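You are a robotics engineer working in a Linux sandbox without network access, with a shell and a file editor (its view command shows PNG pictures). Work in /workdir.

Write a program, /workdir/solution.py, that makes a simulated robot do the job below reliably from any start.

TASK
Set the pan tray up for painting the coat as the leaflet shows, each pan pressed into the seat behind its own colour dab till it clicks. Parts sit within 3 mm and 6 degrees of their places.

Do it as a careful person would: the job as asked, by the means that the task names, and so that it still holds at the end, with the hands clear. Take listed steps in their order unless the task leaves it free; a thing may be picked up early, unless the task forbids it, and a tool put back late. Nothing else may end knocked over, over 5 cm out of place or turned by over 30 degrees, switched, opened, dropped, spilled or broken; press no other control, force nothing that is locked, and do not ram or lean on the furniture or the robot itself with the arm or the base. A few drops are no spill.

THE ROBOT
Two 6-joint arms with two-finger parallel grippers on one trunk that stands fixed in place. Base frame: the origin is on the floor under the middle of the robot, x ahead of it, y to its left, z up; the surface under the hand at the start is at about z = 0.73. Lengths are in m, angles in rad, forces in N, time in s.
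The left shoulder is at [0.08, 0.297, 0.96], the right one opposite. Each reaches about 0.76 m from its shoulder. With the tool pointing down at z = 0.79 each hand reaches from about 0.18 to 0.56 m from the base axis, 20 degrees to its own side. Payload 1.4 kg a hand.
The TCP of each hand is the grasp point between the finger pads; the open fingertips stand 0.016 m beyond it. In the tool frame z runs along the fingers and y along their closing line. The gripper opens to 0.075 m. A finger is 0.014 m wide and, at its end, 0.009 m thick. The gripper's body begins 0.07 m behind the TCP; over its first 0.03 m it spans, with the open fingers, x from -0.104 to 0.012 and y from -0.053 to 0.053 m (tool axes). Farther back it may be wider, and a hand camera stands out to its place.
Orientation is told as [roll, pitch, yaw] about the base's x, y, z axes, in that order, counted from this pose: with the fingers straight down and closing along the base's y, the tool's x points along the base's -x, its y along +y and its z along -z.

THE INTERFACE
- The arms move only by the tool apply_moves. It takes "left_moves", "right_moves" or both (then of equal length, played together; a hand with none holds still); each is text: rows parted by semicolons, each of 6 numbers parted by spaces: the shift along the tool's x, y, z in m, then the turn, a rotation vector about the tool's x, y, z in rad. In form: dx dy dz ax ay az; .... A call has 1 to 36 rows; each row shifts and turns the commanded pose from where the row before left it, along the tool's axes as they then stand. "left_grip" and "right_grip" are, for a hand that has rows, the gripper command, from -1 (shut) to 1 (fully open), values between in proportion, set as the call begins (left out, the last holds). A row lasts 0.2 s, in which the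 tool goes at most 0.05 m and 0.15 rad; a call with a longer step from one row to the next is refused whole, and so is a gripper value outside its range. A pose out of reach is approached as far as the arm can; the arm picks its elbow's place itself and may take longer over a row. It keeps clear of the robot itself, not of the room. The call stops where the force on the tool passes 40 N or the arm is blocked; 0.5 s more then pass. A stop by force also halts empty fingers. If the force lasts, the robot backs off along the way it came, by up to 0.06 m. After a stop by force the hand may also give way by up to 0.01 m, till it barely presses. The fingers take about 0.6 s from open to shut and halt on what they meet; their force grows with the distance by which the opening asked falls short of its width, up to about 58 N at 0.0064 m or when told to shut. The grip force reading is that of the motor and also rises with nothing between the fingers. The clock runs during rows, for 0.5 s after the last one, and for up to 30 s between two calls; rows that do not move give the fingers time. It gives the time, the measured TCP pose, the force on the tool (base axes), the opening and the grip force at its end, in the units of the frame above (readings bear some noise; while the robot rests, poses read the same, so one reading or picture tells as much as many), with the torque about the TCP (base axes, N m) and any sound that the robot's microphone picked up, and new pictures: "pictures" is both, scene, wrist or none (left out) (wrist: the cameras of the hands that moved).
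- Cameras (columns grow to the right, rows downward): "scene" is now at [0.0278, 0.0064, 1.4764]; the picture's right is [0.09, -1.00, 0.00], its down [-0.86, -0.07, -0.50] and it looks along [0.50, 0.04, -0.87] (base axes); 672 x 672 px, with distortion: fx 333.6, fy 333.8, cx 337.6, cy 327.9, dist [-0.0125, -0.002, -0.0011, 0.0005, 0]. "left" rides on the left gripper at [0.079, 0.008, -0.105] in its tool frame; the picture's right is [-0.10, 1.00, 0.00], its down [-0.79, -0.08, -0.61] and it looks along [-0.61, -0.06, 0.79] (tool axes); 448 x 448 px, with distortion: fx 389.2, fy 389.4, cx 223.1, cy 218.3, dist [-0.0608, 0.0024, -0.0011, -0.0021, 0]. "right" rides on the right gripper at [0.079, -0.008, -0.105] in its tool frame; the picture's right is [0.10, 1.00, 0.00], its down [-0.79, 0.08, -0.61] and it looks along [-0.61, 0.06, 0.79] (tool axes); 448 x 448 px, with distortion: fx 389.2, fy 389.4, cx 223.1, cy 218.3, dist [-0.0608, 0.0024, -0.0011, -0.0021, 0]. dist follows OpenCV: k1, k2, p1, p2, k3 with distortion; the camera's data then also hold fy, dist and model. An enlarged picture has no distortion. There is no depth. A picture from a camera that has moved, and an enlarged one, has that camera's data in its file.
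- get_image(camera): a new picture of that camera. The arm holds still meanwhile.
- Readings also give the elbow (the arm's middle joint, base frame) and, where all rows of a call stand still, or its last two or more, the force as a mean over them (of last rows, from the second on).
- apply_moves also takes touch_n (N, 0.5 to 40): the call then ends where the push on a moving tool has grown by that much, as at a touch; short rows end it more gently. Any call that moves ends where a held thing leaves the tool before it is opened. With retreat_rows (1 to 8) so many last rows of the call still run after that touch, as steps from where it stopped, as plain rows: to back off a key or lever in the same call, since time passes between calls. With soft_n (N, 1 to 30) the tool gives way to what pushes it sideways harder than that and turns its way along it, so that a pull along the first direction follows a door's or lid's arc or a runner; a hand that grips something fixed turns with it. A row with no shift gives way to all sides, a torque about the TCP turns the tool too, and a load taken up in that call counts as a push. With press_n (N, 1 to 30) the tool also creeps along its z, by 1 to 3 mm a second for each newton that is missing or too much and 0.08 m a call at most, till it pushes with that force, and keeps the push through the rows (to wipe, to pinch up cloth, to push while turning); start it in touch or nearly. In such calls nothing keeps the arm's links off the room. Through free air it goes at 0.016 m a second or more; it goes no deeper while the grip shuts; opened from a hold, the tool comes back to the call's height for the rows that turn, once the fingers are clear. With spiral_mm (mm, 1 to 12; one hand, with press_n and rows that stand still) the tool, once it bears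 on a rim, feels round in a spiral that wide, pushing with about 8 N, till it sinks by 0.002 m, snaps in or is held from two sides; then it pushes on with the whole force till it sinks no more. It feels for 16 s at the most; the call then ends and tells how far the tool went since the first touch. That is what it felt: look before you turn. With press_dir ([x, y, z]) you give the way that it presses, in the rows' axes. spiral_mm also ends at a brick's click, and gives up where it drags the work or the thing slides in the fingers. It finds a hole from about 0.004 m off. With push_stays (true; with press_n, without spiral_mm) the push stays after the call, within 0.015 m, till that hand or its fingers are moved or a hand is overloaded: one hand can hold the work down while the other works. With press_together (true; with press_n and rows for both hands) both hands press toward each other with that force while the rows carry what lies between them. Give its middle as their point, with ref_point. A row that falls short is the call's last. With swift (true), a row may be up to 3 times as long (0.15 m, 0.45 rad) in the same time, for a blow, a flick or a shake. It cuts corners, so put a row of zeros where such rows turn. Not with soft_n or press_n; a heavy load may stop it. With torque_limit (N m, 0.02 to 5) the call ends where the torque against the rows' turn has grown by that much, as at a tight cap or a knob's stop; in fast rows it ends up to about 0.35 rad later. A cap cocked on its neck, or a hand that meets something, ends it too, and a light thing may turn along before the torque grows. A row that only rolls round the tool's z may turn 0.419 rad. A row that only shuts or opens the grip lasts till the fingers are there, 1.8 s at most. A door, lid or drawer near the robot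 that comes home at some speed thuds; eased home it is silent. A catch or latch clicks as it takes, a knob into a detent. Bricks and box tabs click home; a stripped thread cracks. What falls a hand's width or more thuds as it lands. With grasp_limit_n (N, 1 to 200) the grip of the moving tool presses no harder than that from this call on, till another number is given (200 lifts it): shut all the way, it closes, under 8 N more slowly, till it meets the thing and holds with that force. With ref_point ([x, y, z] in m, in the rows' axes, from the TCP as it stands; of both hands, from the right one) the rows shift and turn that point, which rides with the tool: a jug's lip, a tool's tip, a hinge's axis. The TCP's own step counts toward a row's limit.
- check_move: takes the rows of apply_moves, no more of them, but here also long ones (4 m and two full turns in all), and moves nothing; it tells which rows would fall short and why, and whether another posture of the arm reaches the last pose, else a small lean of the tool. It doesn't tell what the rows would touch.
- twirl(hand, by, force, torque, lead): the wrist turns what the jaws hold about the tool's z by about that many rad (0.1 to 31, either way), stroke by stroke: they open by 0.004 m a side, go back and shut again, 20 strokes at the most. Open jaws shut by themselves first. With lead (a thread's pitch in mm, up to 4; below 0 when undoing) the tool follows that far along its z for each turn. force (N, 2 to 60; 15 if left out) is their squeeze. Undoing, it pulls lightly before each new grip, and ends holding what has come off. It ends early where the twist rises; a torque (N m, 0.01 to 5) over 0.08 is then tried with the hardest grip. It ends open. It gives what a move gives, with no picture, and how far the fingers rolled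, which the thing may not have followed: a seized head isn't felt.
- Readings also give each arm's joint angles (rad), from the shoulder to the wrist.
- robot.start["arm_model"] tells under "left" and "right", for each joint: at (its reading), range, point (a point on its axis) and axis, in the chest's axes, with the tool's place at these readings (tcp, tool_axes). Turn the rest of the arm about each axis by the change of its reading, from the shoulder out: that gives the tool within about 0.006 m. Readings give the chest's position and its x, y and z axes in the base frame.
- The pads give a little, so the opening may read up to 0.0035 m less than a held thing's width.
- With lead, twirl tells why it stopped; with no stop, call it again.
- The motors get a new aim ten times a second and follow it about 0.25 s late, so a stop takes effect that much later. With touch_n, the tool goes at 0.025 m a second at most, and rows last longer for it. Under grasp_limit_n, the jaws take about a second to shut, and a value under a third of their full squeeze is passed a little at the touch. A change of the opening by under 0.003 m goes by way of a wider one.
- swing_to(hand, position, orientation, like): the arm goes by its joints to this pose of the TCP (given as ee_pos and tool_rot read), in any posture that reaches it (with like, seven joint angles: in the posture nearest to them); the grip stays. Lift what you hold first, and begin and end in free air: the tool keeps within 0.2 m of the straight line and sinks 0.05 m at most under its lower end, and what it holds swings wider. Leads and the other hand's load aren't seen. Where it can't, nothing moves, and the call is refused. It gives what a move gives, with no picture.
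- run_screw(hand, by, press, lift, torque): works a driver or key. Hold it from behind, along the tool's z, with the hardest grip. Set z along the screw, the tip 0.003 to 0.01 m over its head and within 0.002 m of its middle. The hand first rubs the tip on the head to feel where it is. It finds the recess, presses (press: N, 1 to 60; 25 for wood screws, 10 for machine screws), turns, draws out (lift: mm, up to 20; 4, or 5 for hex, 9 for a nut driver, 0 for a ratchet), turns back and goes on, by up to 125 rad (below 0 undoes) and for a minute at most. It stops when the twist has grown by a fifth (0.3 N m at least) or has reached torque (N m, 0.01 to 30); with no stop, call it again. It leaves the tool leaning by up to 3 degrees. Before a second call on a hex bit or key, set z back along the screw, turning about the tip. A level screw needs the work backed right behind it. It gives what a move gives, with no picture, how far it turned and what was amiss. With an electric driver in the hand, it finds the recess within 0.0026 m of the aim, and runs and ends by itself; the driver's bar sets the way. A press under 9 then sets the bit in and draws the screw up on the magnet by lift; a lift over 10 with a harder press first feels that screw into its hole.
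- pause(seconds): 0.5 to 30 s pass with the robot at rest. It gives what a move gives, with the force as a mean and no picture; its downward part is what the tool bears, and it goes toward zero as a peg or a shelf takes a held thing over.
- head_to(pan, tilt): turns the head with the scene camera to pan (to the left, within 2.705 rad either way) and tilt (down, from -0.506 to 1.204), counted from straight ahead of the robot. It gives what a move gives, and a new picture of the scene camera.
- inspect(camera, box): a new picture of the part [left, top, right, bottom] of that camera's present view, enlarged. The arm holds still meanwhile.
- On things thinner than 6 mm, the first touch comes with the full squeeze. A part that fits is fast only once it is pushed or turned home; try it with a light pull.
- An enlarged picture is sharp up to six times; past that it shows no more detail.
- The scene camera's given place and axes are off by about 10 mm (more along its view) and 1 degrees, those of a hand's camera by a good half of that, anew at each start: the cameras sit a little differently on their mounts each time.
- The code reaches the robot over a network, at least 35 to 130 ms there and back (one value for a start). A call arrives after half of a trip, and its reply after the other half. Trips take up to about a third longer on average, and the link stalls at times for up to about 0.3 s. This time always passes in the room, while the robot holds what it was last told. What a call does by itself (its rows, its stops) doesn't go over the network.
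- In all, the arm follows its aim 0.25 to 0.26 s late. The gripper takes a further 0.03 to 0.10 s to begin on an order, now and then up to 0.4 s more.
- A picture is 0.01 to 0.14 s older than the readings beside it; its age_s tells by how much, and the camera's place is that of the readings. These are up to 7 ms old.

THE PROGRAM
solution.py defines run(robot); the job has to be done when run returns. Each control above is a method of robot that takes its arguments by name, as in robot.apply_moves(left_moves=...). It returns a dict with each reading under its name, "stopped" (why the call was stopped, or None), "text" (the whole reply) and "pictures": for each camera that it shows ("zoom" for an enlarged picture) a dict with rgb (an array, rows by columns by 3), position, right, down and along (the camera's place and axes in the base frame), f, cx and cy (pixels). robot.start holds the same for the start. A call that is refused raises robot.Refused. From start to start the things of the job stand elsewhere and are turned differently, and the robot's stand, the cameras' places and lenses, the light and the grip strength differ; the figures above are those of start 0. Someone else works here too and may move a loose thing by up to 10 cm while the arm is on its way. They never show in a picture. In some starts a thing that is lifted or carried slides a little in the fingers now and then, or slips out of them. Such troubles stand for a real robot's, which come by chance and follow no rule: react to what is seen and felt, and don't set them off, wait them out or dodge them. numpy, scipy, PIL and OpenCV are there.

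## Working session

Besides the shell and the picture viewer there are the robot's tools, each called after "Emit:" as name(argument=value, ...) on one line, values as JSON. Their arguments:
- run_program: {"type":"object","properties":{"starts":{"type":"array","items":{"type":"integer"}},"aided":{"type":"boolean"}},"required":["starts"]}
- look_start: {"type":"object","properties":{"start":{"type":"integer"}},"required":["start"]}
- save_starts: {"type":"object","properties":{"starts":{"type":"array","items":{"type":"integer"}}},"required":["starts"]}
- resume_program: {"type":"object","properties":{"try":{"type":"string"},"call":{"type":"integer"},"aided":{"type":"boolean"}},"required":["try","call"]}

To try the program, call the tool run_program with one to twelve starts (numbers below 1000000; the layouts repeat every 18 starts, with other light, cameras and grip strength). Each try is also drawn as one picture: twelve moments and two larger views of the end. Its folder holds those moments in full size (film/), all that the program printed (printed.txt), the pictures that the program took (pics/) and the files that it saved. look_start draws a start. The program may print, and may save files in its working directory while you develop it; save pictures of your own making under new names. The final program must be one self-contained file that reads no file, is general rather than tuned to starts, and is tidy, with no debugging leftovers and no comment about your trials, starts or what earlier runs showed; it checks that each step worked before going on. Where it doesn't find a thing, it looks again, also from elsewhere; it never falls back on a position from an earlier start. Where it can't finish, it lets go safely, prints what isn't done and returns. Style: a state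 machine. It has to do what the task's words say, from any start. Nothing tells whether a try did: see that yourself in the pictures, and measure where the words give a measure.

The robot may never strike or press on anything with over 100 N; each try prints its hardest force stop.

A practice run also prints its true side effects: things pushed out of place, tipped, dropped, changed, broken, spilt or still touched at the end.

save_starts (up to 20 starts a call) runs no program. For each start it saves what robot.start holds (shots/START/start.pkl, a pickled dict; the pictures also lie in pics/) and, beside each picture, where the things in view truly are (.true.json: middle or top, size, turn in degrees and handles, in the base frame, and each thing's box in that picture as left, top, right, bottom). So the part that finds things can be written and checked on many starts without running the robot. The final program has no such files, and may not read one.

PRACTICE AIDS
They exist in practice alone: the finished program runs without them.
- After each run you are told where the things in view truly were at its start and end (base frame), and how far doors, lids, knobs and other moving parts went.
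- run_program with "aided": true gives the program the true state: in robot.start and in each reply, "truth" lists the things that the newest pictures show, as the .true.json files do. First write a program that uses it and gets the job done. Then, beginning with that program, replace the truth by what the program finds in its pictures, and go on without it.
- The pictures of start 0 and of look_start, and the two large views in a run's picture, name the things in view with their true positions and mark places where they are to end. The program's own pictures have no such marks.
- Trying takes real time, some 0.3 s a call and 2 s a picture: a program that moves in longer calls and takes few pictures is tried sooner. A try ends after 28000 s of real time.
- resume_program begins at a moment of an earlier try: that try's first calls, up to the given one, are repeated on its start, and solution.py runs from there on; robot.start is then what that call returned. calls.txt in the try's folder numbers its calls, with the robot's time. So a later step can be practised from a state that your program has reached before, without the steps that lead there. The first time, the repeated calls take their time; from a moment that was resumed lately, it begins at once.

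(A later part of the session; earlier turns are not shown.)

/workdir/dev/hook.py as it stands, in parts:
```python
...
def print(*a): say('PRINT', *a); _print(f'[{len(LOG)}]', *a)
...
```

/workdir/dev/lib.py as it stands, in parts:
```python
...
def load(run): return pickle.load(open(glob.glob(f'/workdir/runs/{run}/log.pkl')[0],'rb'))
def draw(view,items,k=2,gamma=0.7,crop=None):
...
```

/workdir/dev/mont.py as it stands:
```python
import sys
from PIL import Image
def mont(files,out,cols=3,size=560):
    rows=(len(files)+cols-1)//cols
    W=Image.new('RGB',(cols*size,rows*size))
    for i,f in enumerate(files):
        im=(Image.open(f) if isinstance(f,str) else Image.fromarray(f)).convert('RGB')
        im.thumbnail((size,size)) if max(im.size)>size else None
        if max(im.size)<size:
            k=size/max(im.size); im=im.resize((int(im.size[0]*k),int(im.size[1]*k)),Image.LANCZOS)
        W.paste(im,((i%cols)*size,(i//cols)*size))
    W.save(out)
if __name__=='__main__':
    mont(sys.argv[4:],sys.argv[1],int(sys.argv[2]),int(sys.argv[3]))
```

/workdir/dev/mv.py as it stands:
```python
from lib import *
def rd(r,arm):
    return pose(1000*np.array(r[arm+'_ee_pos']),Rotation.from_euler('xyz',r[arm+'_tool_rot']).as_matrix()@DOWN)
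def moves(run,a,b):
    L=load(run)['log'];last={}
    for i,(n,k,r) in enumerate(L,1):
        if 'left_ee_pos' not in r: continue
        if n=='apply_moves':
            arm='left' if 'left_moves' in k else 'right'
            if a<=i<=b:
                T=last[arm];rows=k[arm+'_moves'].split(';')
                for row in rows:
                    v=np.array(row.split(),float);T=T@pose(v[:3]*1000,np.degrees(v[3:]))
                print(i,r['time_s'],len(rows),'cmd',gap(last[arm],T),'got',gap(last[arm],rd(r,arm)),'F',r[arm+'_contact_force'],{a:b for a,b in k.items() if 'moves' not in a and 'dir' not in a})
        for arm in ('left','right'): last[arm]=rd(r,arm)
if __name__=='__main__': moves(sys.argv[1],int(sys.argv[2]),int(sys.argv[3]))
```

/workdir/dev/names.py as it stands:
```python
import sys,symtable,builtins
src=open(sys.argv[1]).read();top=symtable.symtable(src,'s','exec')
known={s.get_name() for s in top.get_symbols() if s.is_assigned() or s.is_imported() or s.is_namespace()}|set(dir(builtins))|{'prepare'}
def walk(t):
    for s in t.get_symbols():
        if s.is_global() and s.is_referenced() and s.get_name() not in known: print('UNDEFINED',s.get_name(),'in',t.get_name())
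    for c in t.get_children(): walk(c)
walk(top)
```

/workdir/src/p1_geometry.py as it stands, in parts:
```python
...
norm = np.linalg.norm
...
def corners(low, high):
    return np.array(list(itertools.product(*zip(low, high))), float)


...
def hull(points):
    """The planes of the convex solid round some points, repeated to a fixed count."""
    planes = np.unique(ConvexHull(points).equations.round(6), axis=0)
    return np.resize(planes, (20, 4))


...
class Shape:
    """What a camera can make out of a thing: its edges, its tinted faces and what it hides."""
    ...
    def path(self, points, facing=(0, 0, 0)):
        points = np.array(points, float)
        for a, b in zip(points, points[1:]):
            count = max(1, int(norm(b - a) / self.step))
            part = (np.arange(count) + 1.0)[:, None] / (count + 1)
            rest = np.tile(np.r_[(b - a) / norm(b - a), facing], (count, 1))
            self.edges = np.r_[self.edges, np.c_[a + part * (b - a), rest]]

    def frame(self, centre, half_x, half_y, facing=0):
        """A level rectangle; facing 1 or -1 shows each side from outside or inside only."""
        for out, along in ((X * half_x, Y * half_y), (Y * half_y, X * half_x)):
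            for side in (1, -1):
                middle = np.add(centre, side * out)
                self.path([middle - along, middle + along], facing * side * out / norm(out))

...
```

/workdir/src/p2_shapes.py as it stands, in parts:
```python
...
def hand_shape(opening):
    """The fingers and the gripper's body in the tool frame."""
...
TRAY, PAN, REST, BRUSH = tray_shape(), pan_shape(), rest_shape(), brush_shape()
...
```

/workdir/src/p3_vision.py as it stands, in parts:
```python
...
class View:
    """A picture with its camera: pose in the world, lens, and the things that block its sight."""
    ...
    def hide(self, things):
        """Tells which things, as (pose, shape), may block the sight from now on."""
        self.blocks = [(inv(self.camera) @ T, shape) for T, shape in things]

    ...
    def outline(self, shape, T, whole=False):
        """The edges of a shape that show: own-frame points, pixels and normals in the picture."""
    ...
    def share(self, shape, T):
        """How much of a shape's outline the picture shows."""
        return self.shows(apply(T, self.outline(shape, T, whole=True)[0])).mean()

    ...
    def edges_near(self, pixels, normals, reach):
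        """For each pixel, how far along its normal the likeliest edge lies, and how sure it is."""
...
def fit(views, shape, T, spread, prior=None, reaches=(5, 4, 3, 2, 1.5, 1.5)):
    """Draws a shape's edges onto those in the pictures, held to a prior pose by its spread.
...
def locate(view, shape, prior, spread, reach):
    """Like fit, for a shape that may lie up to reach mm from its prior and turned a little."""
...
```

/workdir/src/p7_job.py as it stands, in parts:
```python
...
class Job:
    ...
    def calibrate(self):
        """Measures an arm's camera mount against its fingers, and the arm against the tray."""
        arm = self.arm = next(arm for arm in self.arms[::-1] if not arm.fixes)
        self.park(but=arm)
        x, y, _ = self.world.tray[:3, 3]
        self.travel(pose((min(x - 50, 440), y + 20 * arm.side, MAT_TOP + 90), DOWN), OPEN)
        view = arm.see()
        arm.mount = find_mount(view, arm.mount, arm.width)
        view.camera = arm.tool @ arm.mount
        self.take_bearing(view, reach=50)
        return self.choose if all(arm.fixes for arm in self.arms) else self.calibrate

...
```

```bash
cd /workdir/dev; python3 mv.py 013_start0 16 40;  cd ../runs/013_start0; python3 ../../dev/mont.py /tmp/a.png 3 620 ov_0015_spot.jpg ov_0019_feel.jpg ov_0031_tray.jpg ov_0031_feel.jpg ov_0033_feel.jpg ov_0036_tray.jpg; python3 -c "
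import pickle
L=pickle.load(open('log.pkl','rb'))['log']
for i in (32,34,35): print(L[i-1][1], [l for l in L[i-1][2]['text'].split('\n') if not l.startswith(('right','chest'))])"
```

```text
16 59.1 4 cmd [ -2.06   1.56 -15.16  -0.87   0.23  -0.45] got [ -1.1    1.5  -14.8   -0.51   0.18  -0.33] F [-2.2, -0.2, 1.0] {}
17 60.7 1 cmd [0. 0. 0. 0. 0. 0.] got [ 0.4   0.1   0.2  -0.11  0.   -0.17] F [-1.8, -0.3, 0.7] {'left_grip': -1.0}
18 62.2 4 cmd [ 0.  0. 15.  0.  0.  0.] got [-2.5  -0.6   7.3  -0.04  0.74  0.05] F [0.8, -0.5, -1.2] {}
20 70.6 36 cmd [  18.43 -113.45   24.     -6.65    6.14 -122.26] got [  19.4  -111.8    29.4    -5.94    5.89 -122.17] F [-8.2, 1.3, -0.6] {}
21 74.9 18 cmd [ 34.6  -77.67  -1.63  -1.78   2.2  -57.65] got [ 35.7  -78.4    2.    -1.54   1.83 -57.71] F [-1.1, 1.3, 0.3] {}
23 77.3 3 cmd [ -3.29  -2.84 -17.67  -0.69   0.12  -0.41] got [ -4.1   -1.9  -17.4   -0.4    0.13  -0.45] F [-0.1, 0.2, 0.3] {}
24 78.4 2 cmd [ 0.57 -0.66 -0.19 -0.21 -0.01  0.03] got [-0.8  -0.5  -1.8  -0.28  0.3   0.01] F [-1.3, 0.5, -0.2] {}
25 79.5 2 cmd [ 1.13 -0.31  1.07 -0.01 -0.22  0.03] got [ 3.   -0.7   1.4  -0.07 -0.23  0.11] F [-1.8, 0.9, 0.6] {}
26 80.5 2 cmd [-0.97  0.18  0.09  0.03 -0.06 -0.05] got [-1.3   0.6  -1.1   0.07  0.23  0.01] F [0.6, -0.5, 0.3] {}
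28 82.0 2 cmd [ 0.28  1.52  1.03 -1.46 -0.18  0.01] got [-2.3   1.3  -3.   -1.26  0.05 -0.23] F [-2.1, 1.6, -0.2] {}
29 83.1 2 cmd [ 1.81  0.15  2.82 -0.14 -0.16  0.17] got [ 3.7  -0.8   4.5  -0.43 -0.61  0.11] F [-1.9, 0.9, -0.7] {}
30 84.2 2 cmd [-0.78  0.71 -0.33  0.16  0.27  0.09] got [-0.9   0.7   1.    0.3   0.39 -0.  ] F [-7.2, 3.0, -0.5] {}
32 103.1 2 cmd [0. 0. 0. 0. 0. 0.] got [ 1.2   0.4  -6.8  -1.61 -4.35 -0.35] F [0.0, -1.9, 11.1] {'press_n': 10, 'spiral_mm': 3}
34 104.7 1 cmd [0. 0. 0. 0. 0. 0.] got [ -3.2    3.   -10.4    0.26   0.73   0.56] F [3.4, -2.8, 7.0] {'left_grip': 0.002666666666666595}
35 106.5 6 cmd [ 0. -0. 30.  0.  0.  0.] got [-4.8   3.5   0.3  -0.07  1.78  1.  ] F [-6.4, 2.6, -2.0] {}
37 113.0 26 cmd [-296.92  302.73  215.62    3.24    1.52   88.92] got [-280.7   302.8   221.5     2.87    3.71   87.86] F [2.0, -1.1, -9.3] {}
{'left_moves': '0 0 0 0 0 0;0 0 0 0 0 0', 'press_n': 10, 'press_dir': [0.023161794392717344, -0.0010670068524073252, 0.9997311602510378], 'spiral_mm': 3} ['time_s: 103.1', 'left_ee_pos: [0.5208, 0.1398, 0.777]', 'left_tool_rot: [0.065, -0.023, -1.616]', 'left_contact_force: [0.0, -1.9, 11.1]', 'left_mean force: [-0.43, -0.42, 9.07]', 'left_ft_torque: [-0.16, 0.15, -0.01]', 'left_width: 0.0327', 'left_finger_force: 58.1', 'left_joint angles: [0.419, 1.026, 0.0, 1.101, 0.944, 1.573, -1.197]', 'left_elbow: [0.2845, 0.2027, 1.0982]', "left joints allow a turn about the tool's z of: [0.698, -3.316]", 'the left tool went since the first touch: [0.0001, 0.0002, 0.0003]', 'head pan, tilt: [0.0, 1.052]']
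{'left_moves': '0 0 0 0 0 0', 'left_grip': 0.002666666666666595} ['time_s: 104.7', 'left_ee_pos: [0.5176, 0.1428, 0.7666]', 'left_tool_rot: [0.052, -0.019, -1.606]', 'left_contact_force: [3.4, -2.8, 7.0]', 'left_mean force: [1.21, -1.55, 7.46]', 'left_ft_torque: [0.01, 0.19, 0.16]', 'left_width: 0.0421', 'left_finger_force: 34.8', 'left_joint angles: [0.415, 1.042, 0.0, 1.115, 0.929, 1.573, -1.19]', 'left_elbow: [0.287, 0.1989, 1.0928]', "left joints allow a turn about the tool's z of: [0.698, -3.316]", 'head pan, tilt: [0.0, 1.052]']
{'left_moves': '-0.000114 0.000312 -0.005991 -0.000000 -0.000000 -0.000000;-0.000114 0.000312 -0.005991 -0.000000 -0.000000 -0.000000;-0.000114 0.000312 -0.005991 -0.000000 -0.000000 -0.000000;-0.000114 0.000312 -0.005991 -0.000000 -0.000000 -0.000000;-0.000114 0.000312 -0.005991 -0.000000 -0.000000 -0.000000;0 0 0 0 0 0'} ['time_s: 106.5', 'left_ee_pos: [0.5128, 0.1463, 0.7669]', 'left_tool_rot: [0.021, -0.021, -1.588]', 'left_contact_force: [-6.4, 2.6, -2.0]', 'left_ft_torque: [-0.06, -0.13, 0.3]', 'left_width: 0.0421', 'left_finger_force: 35.1', 'left_joint angles: [0.408, 1.049, 0.0, 1.1, 0.967, 1.559, -1.18]', 'left_elbow: [0.2895, 0.2015, 1.091]', "left joints allow a turn about the tool's z of: [0.698, -3.316]", 'head pan, tilt: [0.0, 1.052]']
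```

View /tmp/a.png

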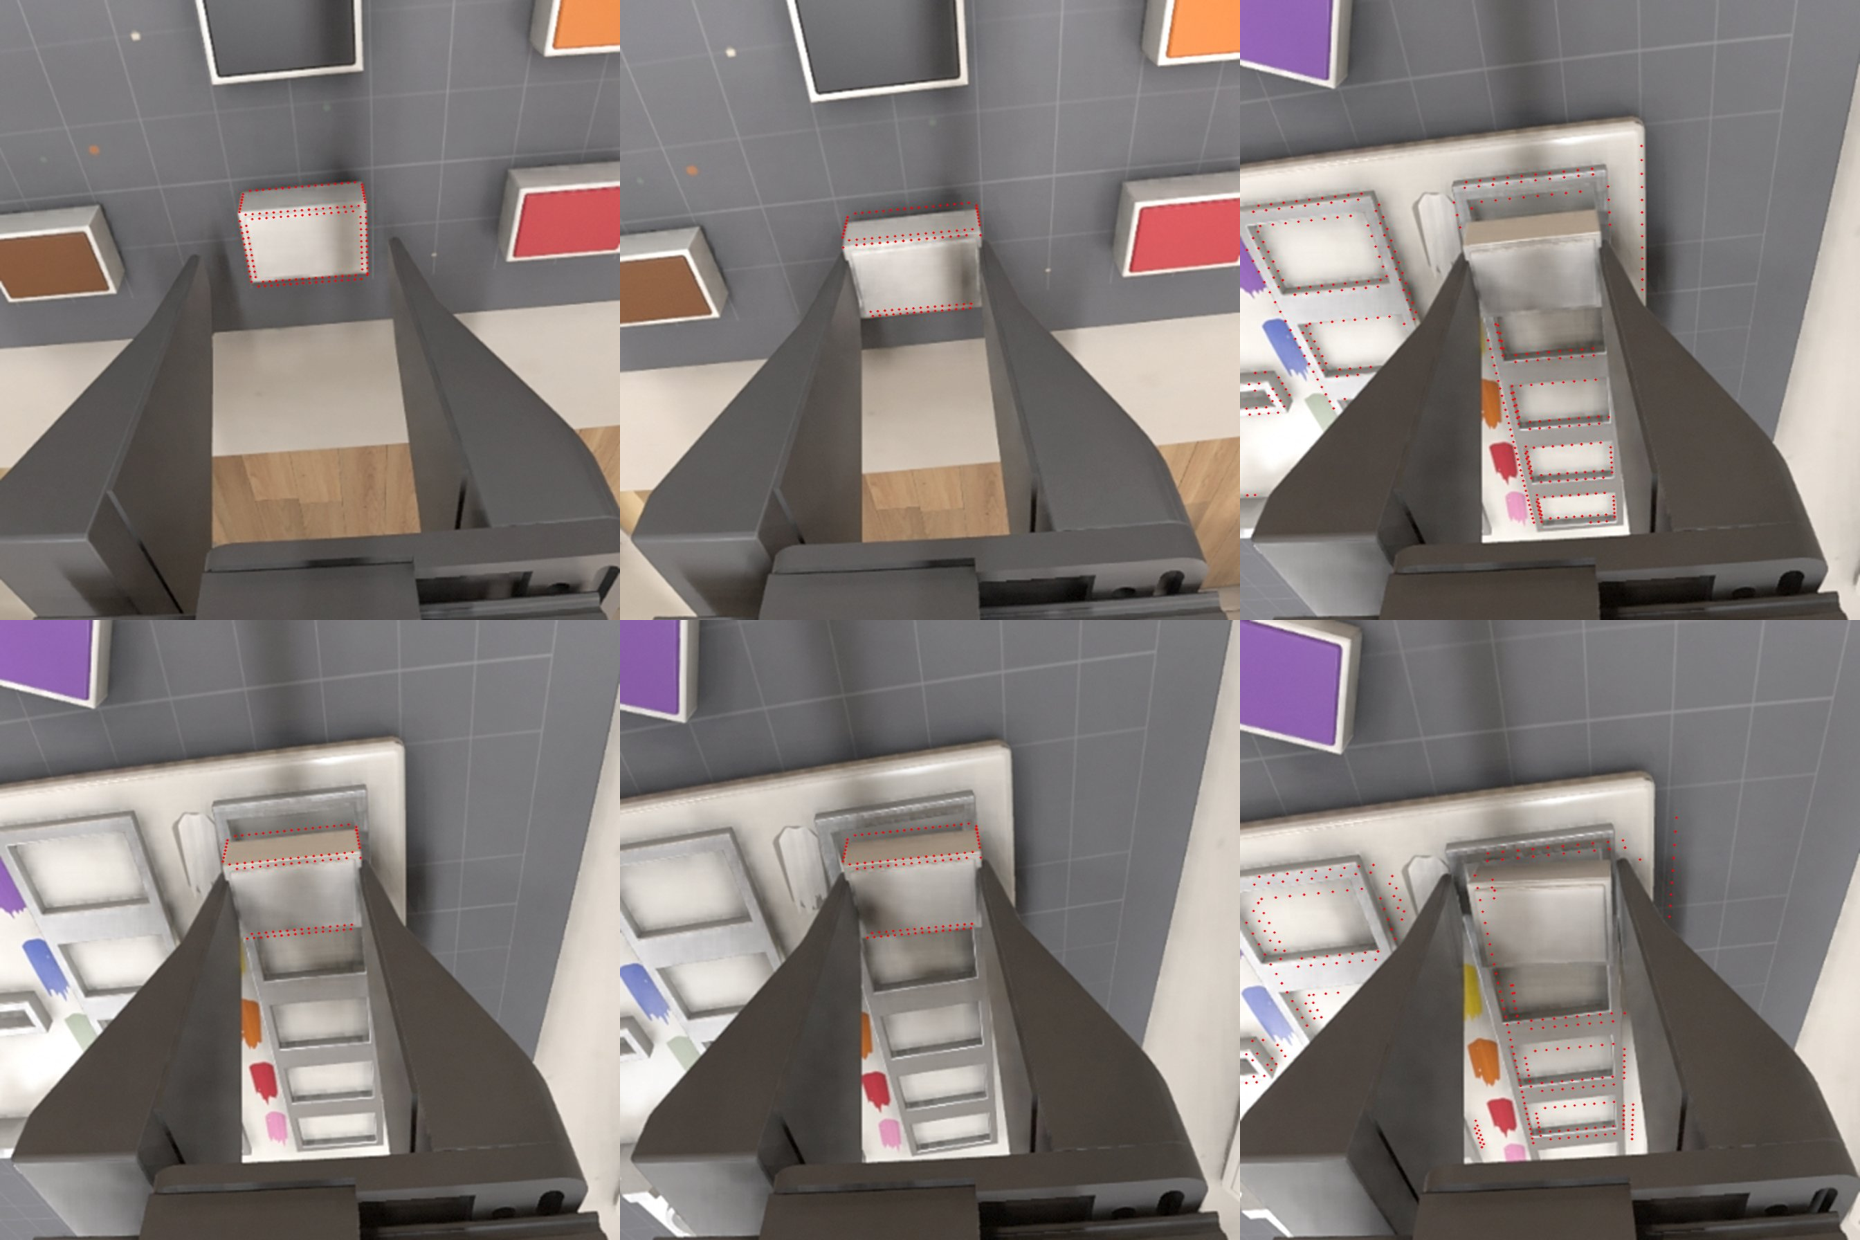

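```bash
cd /workdir/dev; cat >> lib.py <<'EOF'
def runview(run,call,camera=None):
    D=load(run);r=D['log'][call-1][2];name=list(r['pictures'])[0];p=dict(r['pictures'][name])
    f=glob.glob(f'/workdir/runs/{run}/pics/{call:03d}_*.png')[0];p['rgb']=cv2.imread(f)[...,::-1].copy()
    return View(p,camera)
EOF
ls ../runs/013_start0/pics | head -30; cat > /tmp/v.py <<'EOF'
import sys;sys.path.insert(0,'/workdir/dev')
from lib import *
ims=[]
for run,c,ctr in (('013_start0',15,(222,170)),('013_start0',19,(212,190)),('013_start0',31,(212,195)),('008_start0',70,(212,170)),('008_start0',77,(212,190)),('008_start0',17,(212,170))):
    v=runview(run,c);ims.append(draw(v,[],5,crop=(*ctr,62)))
mont(ims,'/tmp/a.png',3,620)
EOF
python3 /tmp/v.py
```

```text
000_left.json
000_left.png
000_right.json
000_right.png
000_scene.json
000_scene.png
004_scene.json
004_scene.png
005_zoom.json
005_zoom.png
006_zoom.json
006_zoom.png
009_right.json
009_right.png
014_left.json
014_left.png
017_left.json
017_left.png
020_left.json
020_left.png
025_left.json
025_left.png
029_left.json
029_left.png
035_left.json
035_left.png
040_left.json
040_left.png
043_left.json
043_left.pngTraceback (most recent call last):
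  File "/tmp/v.py", line 5, in <module>
    v=runview(run,c);ims.append(draw(v,[],5,crop=(*ctr,62)))
  File "/workdir/dev/lib.py", line 30, in runview
    f=glob.glob(f'/workdir/runs/{run}/pics/{call:03d}_*.png')[0];p['rgb']=cv2.imread(f)[...,::-1].copy()
      ~~~~~~~~~~~~~~~~~~~~~~~~~~~~~~~~~~~~~~~~~~~~~~~~~~~~~~~^^^
IndexError: list index out of range
```

```bash
cd /workdir/dev; python3 - <<'EOF'
s=open('lib.py').read();s=s[:s.index('def runview')]+'''def runview(run,call,camera=None,D=None):
    D=D or load(run);r=D['log'][call-1][2];name=list(r['pictures'])[0];p=dict(r['pictures'][name])
    k=sum(len(l[2]['pictures']) for l in D['log'][:call-1])
    f=sorted((f for f in glob.glob(f'/workdir/runs/{run}/pics/*.png') if '/000_' not in f),key=lambda f:int(f.split('/')[-1].split('_')[0]))[k];p['rgb']=cv2.imread(f)[...,::-1].copy()
    return View(p,camera)
'''
open('lib.py','w').write(s)
EOF
python3 /tmp/v.py
```

```text
(no output)
```

View /tmp/a.png

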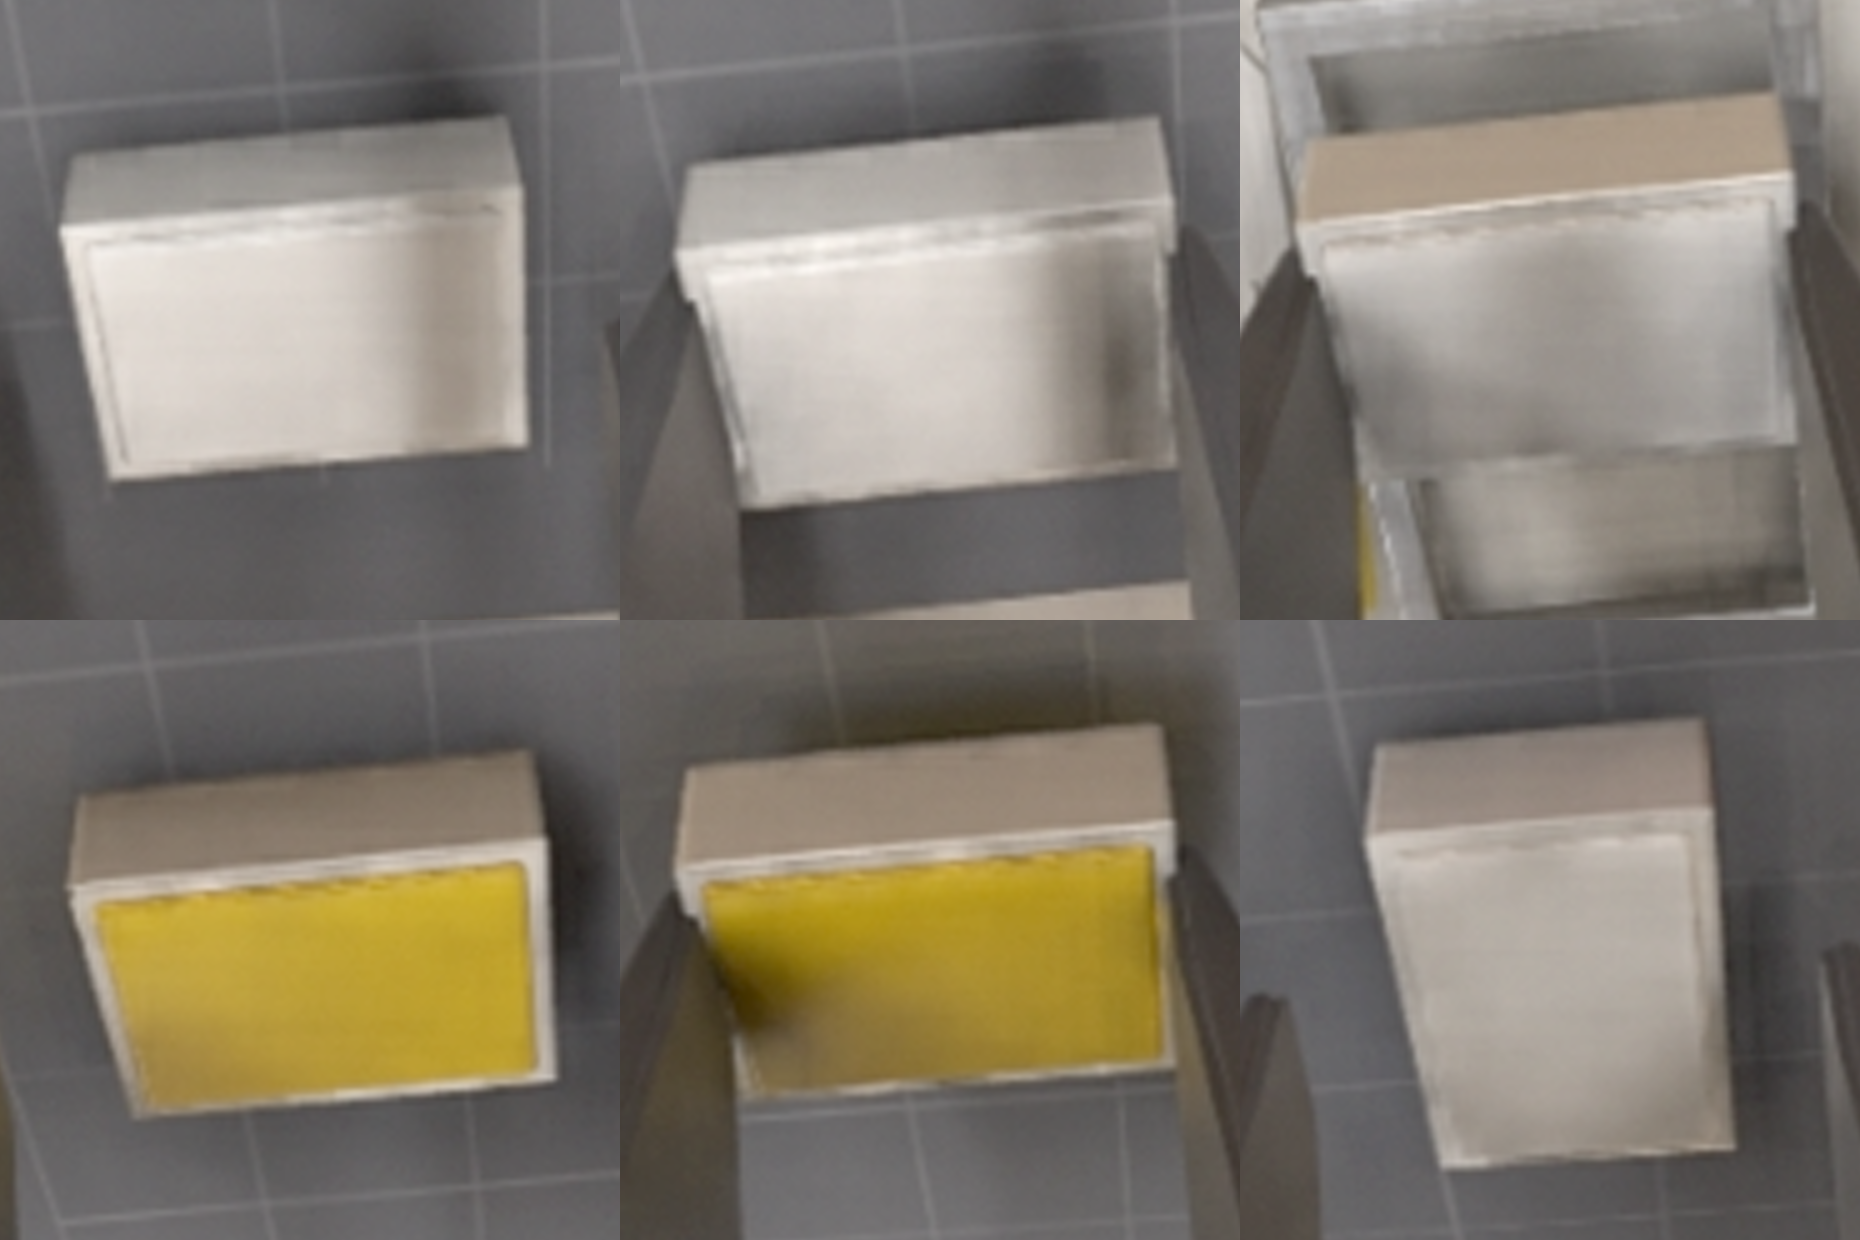

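```bash
cd /workdir/dev; cat > c10.py <<'EOF'
from lib import *
from scipy.optimize import minimize
def mk(hx,hy,top,px,py,pz,bot=-7):
    s=Shape((17,12,7));lo,hi=np.array([-hx,-hy,bot]),np.array([hx,hy,top])
    s.frame((0,0,top),hx,hy);s.frame((0,0,bot),hx,hy);s.frame((0,0,pz),px,py)
    for a,b in corners(lo,hi).reshape(4,2,3): s.path([a,b])
    s.solids=[hull(corners(lo,hi))];s.skin=PAN.skin;return s
data=[]
for run in ('008_start0','013_start0'):
    D=load(run)
    for sn in D['snap']:
        if sn['name'] not in ('spot','take_bearing') or sn['pic']!=sn['call']: continue
        v=runview(run,sn['pic'],sn['tool']@sn['mount'],D);v.hide([(sn['tool'],hand_shape(sn['width']))])
        for i,T in enumerate(sn['Ts'][:10]):
            if T is None or i==0 or v.share(PAN,T)<0.97: continue
            F,sup,_=locate(v,PAN,T,(5,5,3,1,1,4),12)
            if sup>0.75 and norm(F[:3,3]-v.camera[:3,3])<210: data.append((v,F,i,run,sn['pic']))
print(len(data),[(d[2],d[4]) for d in data])
def resid(s,v,T):
    pts,px,n=v.outline(s,T);off,sure=v.edges_near(px,n,1.5);return pts,off,sure,n,px
def cost(p):
    s=mk(17,12,*p);tot=[]
    for v,T,*_ in data:
        F,_,_=fit([v],s,T,(5,5,5,3,3,3),reaches=(2,1.5));_,off,sure,_,_=resid(s,v,F);tot.append(np.mean(sure*np.minimum(off**2,0.5)+(1-sure)*0.5))
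    return np.mean(tot)
for p in ((7,15.5,10.5,7),(7,15.5,10.5,7.6),(6.4,15.5,10.5,7),(6.4,15.4,10.4,7),(6,15.5,10.5,7),(7,15.4,10.4,7.4)): print(p,cost(p))
r=minimize(cost,(6.7,15.5,10.5,7.2),method='Nelder-Mead',options=dict(maxfev=80,initial_simplex=np.array([6.7,15.5,10.5,7.2])+np.r_[np.zeros((1,4)),np.eye(4)*0.3]));print(r.x,r.fun)
EOF
OMP_NUM_THREADS=1 python3 c10.py
```

```text
7 [(9, 12), (8, 17), (9, 17), (1, 67), (4, 67), (1, 70), (3, 12)]
(7, 15.5, 10.5, 7) 0.11939236136221419
(7, 15.5, 10.5, 7.6) 0.1500994350647818
(6.4, 15.5, 10.5, 7) 0.14977516388109002
(6.4, 15.4, 10.4, 7) 0.17276718480354464
(6, 15.5, 10.5, 7) 0.2167601805566583
(7, 15.4, 10.4, 7.4) 0.14958496412358174
[ 6.89 15.63 10.58  7.07] 0.10068430779460816
```

```bash
cd /workdir; ls; ls src dev; wc -l src/*; cat build.sh; cat src/p1*.py src/p2*.py
```

```text
__pycache__
build.sh
dev
pics
runs
shots
solution.py
src
start0
dev:
ba.py
c10.py
c3.py
c4.py
c5.py
c6.py
c7.py
c8.py
c9.py
cal1.pkl
cal1.py
cal2.py
cams.pkl
e1.py
e2.py
e3.py
e4.py
explib.py
geo0.py
hook.py
jt.py
kin.py
kin0.py
lib.py
mont.py
mv.py
names.py
t1.py
t2.py
t3.py
t4.py
t5.py
t6.py
truth.json
truth2.json
vis0.py
x1.py
x2.py
x3.py
xbase.py

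src:
p1_geometry.py
p2_shapes.py
p3_vision.py
p4_world.py
p5_arm.py
p6_plan.py
p7_job.py
  156 src/p1_geometry.py
  134 src/p2_shapes.py
  208 src/p3_vision.py
  260 src/p4_world.py
  212 src/p5_arm.py
  100 src/p6_plan.py
  245 src/p7_job.py
 1315 total
#!/bin/bash
# build.sh [final | extra-file]
cd /workdir
if [ "$1" = final ]; then cat src/p*.py > solution.py; else cat src/p*.py dev/hook.py $1 > solution.py; fi
OMP_NUM_THREADS=1 python3 solution.py && python3 dev/names.py solution.py && wc -l solution.py
"""Sets the pan tray up as its leaflet shows.

The scene camera finds the tray and the parts, a planner picks a hand and a hold for each part
(by way of a free spot on the mat where one hold will not do), and the hand's camera steers the
grasp and the insertion. Lengths are in mm and angles in degrees; a pose is a 4 x 4 matrix.
"""
import itertools

import cv2
import numpy as np
from scipy.optimize import linear_sum_assignment
from scipy.spatial import ConvexHull
from scipy.spatial.transform import Rotation

# ---------------------------------------------------------------------------------- geometry

X, Y, Z = np.eye(3)
norm = np.linalg.norm


def pose(place=(0, 0, 0), turn=(0, 0, 0)):
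    """The pose at a place, turned by a rotation vector or matrix."""
    T = np.eye(4)
    T[:3, 3] = place
    T[:3, :3] = turn if np.ndim(turn) == 2 else Rotation.from_rotvec(turn, degrees=True).as_matrix()
    return T


def spin(axis, angle):
    return pose(turn=axis * angle)


def inv(T):
    return np.linalg.inv(T)


def apply(T, points):
    """Points carried by a pose, or by each of a stack of poses."""
    return points @ np.swapaxes(T[..., :3, :3], -1, -2) + T[..., None, :3, 3]


def gap(A, B):
    """Shift and rotation vector, in the outer frame's axes, that take pose A to pose B."""
    turn = Rotation.from_matrix(B[:3, :3] @ A[:3, :3].T).as_rotvec(degrees=True)
    return np.r_[B[:3, 3] - A[:3, 3], turn]


def moved(T, by):
    return pose(T[:3, 3] + by[:3], pose(turn=by[3:])[:3, :3] @ T[:3, :3])


def raised(T, height):
    return pose(Z * height) @ T


def tilt(T):
    return np.degrees(np.arccos(np.clip(T[..., 2, 2], -1, 1)))


def corners(low, high):
    return np.array(list(itertools.product(*zip(low, high))), float)


def circle(centre, radius, count):
    angle = np.arange(count) * 2 * np.pi / count
    return np.add(centre, radius * np.c_[np.cos(angle), np.sin(angle), 0 * angle])


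def hull(points):
    """The planes of the convex solid round some points, repeated to a fixed count."""
    planes = np.unique(ConvexHull(points).equations.round(6), axis=0)
    return np.resize(planes, (20, 4))


def hidden(points, eye, solids, swell):
    """Which points lie behind one of the convex solids, swollen by so much, as seen from the eye."""
    if not len(solids):
        return np.zeros(len(points), bool)
    solids = np.asarray(solids)
    start = np.einsum("pi,sji->psj", points, solids[..., :3]) + solids[..., 3] - swell
    end = solids[..., :3] @ eye + solids[..., 3] - swell
    cross = start / np.where(start == end, 1e-9, start - end)
    enter = np.where(start >= end, cross, 0).max(2)
    leave = np.where(start < end, cross, 1).min(2)
    return (np.maximum(enter, 0) < np.minimum(leave, 1)).any(1)


class Shape:
    """What a camera can make out of a thing: its edges, its tinted faces and what it hides."""

    def __init__(self, half=(0, 0, 0), step=2.0):
        self.half = np.array(half, float)
        self.step = step
        self.edges = np.zeros((0, 9))       # point, tangent, side from which alone it shows
        self.lathe = np.zeros((0, 3))       # station on the axis, radius, slope
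        self.axis = Z
        self.solids = []
        self.skin = np.zeros((0, 3))        # where its colour shows
        self.round = False
        self.same = [pose()]                # turns that leave it looking the same
        self.stances = [pose()]             # the ways in which it can lie, the right one first

    def bulk(self):
        """Points all over the outside of the shape."""
        grid = np.array(list(itertools.product(*(np.linspace(-1, 1, int(h / 2.5) + 2) for h in self.half))))
        grid = grid[abs(grid).max(1) == 1]
        if self.round:
            grid[:, :2] *= (abs(grid[:, :2]).max(1) / (norm(grid[:, :2], axis=1) + 1e-9))[:, None]
        return grid * self.half

    def path(self, points, facing=(0, 0, 0)):
        points = np.array(points, float)
            count = max(1, int(norm(b - a) / self.step))
            part = (np.arange(count) + 1.0)[:, None] / (count + 1)
            rest = np.tile(np.r_[(b - a) / norm(b - a), facing], (count, 1))
            self.edges = np.r_[self.edges, np.c_[a + part * (b - a), rest]]

    def frame(self, centre, half_x, half_y, facing=0):
        """A level rectangle; facing 1 or -1 shows each side from outside or inside only."""
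        for out, along in ((X * half_x, Y * half_y), (Y * half_y, X * half_x)):
            for side in (1, -1):
                middle = np.add(centre, side * out)
                self.path([middle - along, middle + along], facing * side * out / norm(out))

    def ring(self, centre, radius, facing=0):
        out = circle((0, 0, 0), 1, int(2 * np.pi * radius / self.step))
        self.edges = np.r_[self.edges, np.c_[centre + radius * out, np.cross(Z, out), facing * out]]

    def turned(self, axis, profile):
        """The outline of a round body from its profile of (station, radius)."""
        self.axis = axis
        for a, b in zip(np.array(profile, float), profile[1:]):
            count = max(1, int((b[0] - a[0]) / self.step))
            part = (np.arange(count) + 1.0)[:, None] / (count + 1)
            slope = np.full(count, (b[1] - a[1]) / (b[0] - a[0]))
            self.lathe = np.r_[self.lathe, np.c_[a + part * (b - a), slope]]

    def seen_from(self, eye):
        """Points and tangents of the edges that show from an eye in the shape's own frame."""
        edges = self.edges
        sight = eye - edges[:, :3]
        facing = (sight * edges[:, 6:]).sum(1) / norm(sight, axis=1)
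        edges = edges[(facing > 0.1) | ~edges[:, 6:].any(1)]
        found = [edges[~hidden(edges[:, :3], eye, self.solids, -0.2), :6]]
        across = eye - self.axis * (eye @ self.axis)
        station, radius, slope = self.lathe.T[:, :, None]
        cos = (radius + slope * (eye @ self.axis - station)) / (norm(across) + 1e-9)
        across /= norm(across) + 1e-9
        for side in (1, -1):
            out = cos * across + side * np.sqrt(abs(1 - cos ** 2)) * np.cross(self.axis, across)
            tangent = (self.axis + slope * out) / np.hypot(1, slope)
            found.append(np.c_[station * self.axis + radius * out, tangent][abs(cos[:, 0]) < 0.9])
        found = np.concatenate(found)
        return found[:, :3], found[:, 3:]

# ------------------------------------------------------------------ the things and their places

MAT_TOP, MAT_THICKNESS = 738.0, 8.0
PLATE = 11.0                                # the tray's floor over the mat
SEATS = [(x, 108.0 - 37 * k) for x in (68.0, 4.0) for k in range(5)]    # the back row first
DAB_BEFORE_SEAT = 27.5
RINGS = [(67.9, -98.1), (7.9, -98.1), (-60.1, -98.1)]
SLOT, FIXED_REST = (-64.2, 52.1), (-64.2, -21.9)
NOTCH, NOTCH_FLOOR = 14.0, 16.0
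BRUSH_MIDDLE = 24.1
# What stands fast, in the tray's frame: x, y, half length, half width, top.
FIXTURES = [(40, -200, 260, 637, -MAT_THICKNESS), (-10, 0, 170, 350, 0), (0, 0, 100, 135, PLATE),
            (*SEATS[2], 21, 91, PLATE + 3.5), (*SEATS[7], 21, 91, PLATE + 3.5),
            (4, -98, 88, 30, PLATE + 4.7), (*SLOT, 30.6, 8, PLATE + 5.6),
            (*FIXED_REST, 27, 4, PLATE + 24), (20, -295, 31, 8, 6)]
BRUSH_STANDS = [(x, y) for x in (-124, -64) for y in (-217, -287)]
FIXTURES += [(x, y, 12.5, 4, 8) for x, y in BRUSH_STANDS]
POSTS = [(x + side * 9, y, 3.5, 4, 16) for x, y in BRUSH_STANDS for side in (1, -1)]
# Lightness and chroma against the mat.
WHITE, STEEL, BLACK = (0.9, 0.01, 0.03, -0.04), (-0.2, 0.04, 0.01, -0.05), (-0.8, 0.03, 0, -0.03)
TEAL, BLUE, YELLOW = (0.1, -0.15, 0.1, 0.05), (-0.3, -0.3, -0.14, 0.44), (0.15, 0.75, 0.42, -1.17)


def add_rest(shape, centre):
    half = np.array([(27, -12), (27, 12), (22.5, 12), (19.4, 8), (19.4, 4), (8.6, 4), (8.6, 8), (5.6, 12)])
    profile = np.r_[half, half[::-1] * (-1, 1), half[:1]]
    faces = [np.insert(profile, 1, side, axis=1) + centre for side in (-4, 4)]
    for points in faces + list(np.stack(faces, 1)[:-1]):
        shape.path(points)
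    for piece in ([(-27, -12), (27, -12), (-27, 4), (27, 4)],
                  [(-8.6, 0), (8.6, 0), (-8.6, 8), (8.6, 8), (-5.6, 12), (5.6, 12)],
                  [(27, 0), (19.4, 0), (19.4, 8), (22.5, 12), (27, 12)],
                  [(-27, 0), (-19.4, 0), (-19.4, 8), (-22.5, 12), (-27, 12)]):
        shape.solids.append(hull(np.add([(x, y, z) for x, z in piece for y in (-4, 4)], centre)))


def tray_shape():
    shape = Shape((100, 135, 35), step=4.0)
    walls = [(seat, 17.3, 12.45, 3.45, -1) for seat in SEATS]
    walls += [(seat, 21.0, 91.1, 3.45, 1) for seat in (SEATS[2], SEATS[7])]
    walls += [(SLOT, 27.5, 4.6, 5.6, -1), (SLOT, 30.6, 8.0, 5.6, 1)]
    for place, half_x, half_y, height, facing in walls:
        shape.frame((*place, PLATE + height), half_x, half_y)
        if half_y > 5:
            shape.frame((*place, PLATE), half_x, half_y, facing)
    for place, bore in zip(RINGS, (19.43, 19.43, 26.43)):
        for radius, facing in ((bore, -1), (bore + 3.55, 1)):
            shape.ring((*place, PLATE + 4.7), radius)
            shape.ring((*place, PLATE), radius, facing)
    add_rest(shape, (*FIXED_REST, PLATE + 12))
    shape.frame((-0.5, 0, PLATE - 0.5), 99.1, 133.9, -1)
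    shape.solids.append(hull(corners((-100, -135, 0), (100, 135, PLATE - 0.5))))
    return shape


def pan_shape():
    shape = Shape((17, 12, 7))
    for height in (7, -7):
        shape.frame((0, 0, height), 17, 12)
    shape.frame((0, 0, 7), 15.5, 10.5)
    for low, high in corners(-shape.half, shape.half).reshape(4, 2, 3):
        shape.path([low, high])
    shape.solids = [hull(corners(-shape.half, shape.half))]
    shape.skin = np.array([(x, y, 7.0) for x in (-11, 0, 11) for y in (-6, 0, 6)])
    shape.same.append(spin(Z, 180))
    shape.stances += [spin(X, 90), spin(X, 180), spin(Y, 90)]
    return shape


def cup_shape(radius, height, wall):
    shape = Shape((radius, radius, height / 2))
    shape.round = True
    shape.ring(Z * height / 2, radius)
    shape.ring(Z * height / 2, radius - wall)
    shape.ring(-Z * height / 2, radius)
    shape.turned(Z, [(-height / 2, radius), (height / 2, radius)])
    shape.solids = [hull(np.r_[circle(Z * height / 2, radius, 18), circle(-Z * height / 2, radius, 18)])]
    shape.skin = circle((0, 0, 0), radius * 0.7, 12)
    shape.same = [spin(Z, yaw) for yaw in range(0, 360, 15)]
    shape.stances += [spin(X, 90), spin(X, 180)]
    return shape


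def rest_shape():
    shape = Shape((27, 4, 12))
    add_rest(shape, (0, 0, 0))
    shape.skin = np.array([(x, 0, z) for x in range(-24, 25, 8) for z in (-6, 2)], float)
    shape.same.append(spin(Z, 180))
    shape.stances += [spin(X, 90), spin(X, 180)]
    return shape


def brush_shape():
    shape = Shape((80, 5, 5))
    shape.turned(X, [(-78, 3.3), (-58, 5), (40, 5), (59, 3.7), (66, 4), (79, 0.8)])
    for station, radius in ((-79.5, 2), (40, 5), (59.5, 3.7)):
        hoop = circle((0, 0, station), radius, 12)[:, ::-1]
        for a, b in zip(hoop, np.roll(hoop, 1, axis=0)):
            shape.path([a, b], (a + b) * (0, 1, 1) / (2 * radius))
    shape.solids = [hull(corners((-80, -4.5, -4.5), (80, 4.5, 4.5)))]
    shape.skin = np.outer(np.arange(-76, 40, 6), X)
    shape.same = [spin(X, roll + flip) for flip in (0, 180) for roll in (0, 10, -10, 20, -20)]
    return shape


def hand_shape(opening):
    """The fingers and the gripper's body in the tool frame."""
    shape = Shape()
    for side in (1, -1):
        def spot(x, out, z):
            return x, side * (opening / 2 + out), z
        shape.path([spot(8.2, 1.67, 11.2), spot(8.4, 6.18, -15.1), spot(8.6, 22.57, -54.9)])
        if opening > 60:
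            shape.path([spot(-2.8, -1.46, 11.2), spot(-41.1, 0.95, -28.9)])
        levels = [[spot(x, out, z) for x in (8.5, back) for out in (inner, outer)] for z, back, inner, outer
                  in ((15, -3, -1, 1.5), (-15, -28, 0, 6.2), (-70, -80, 0, 29))]
        shape.solids += [hull(levels[0] + levels[1]), hull(levels[1] + levels[2])]
    shape.solids.append(hull(corners((-104, -53, -100), (10, 53, -66))))
    return shape


TRAY, PAN, REST, BRUSH = tray_shape(), pan_shape(), rest_shape(), brush_shape()
DIPPER, DISH = cup_shape(19, 30, 1.5), cup_shape(26, 18, 3)
RIMS = Shape()                              # hides the feet of the parts in their seats
RIMS.solids = [hull(corners((-100, -135, 0), (100, 135, PLATE + 3)))]
MAT = Shape((170, 350, 0), step=6.0)
MAT.frame((-10, 0, 0), 170, 350)
TRAY_ON_MAT = Shape(step=8.0)               # as much as a picture of the whole table shows
TRAY_ON_MAT.frame((-10, 0, 0), 170, 350)
TRAY_ON_MAT.frame((0, 0, PLATE - 2), 100, 135)
LEAFLET = Shape((4, 210, 150), step=5.0)    # from the middle of its foot, z up along the sheet
LEAFLET.path([(0, 210, 120), (0, 210, 0), (0, -210, 0), (0, -210, 120)])
LEAFLET_SLANT = 25.0
```

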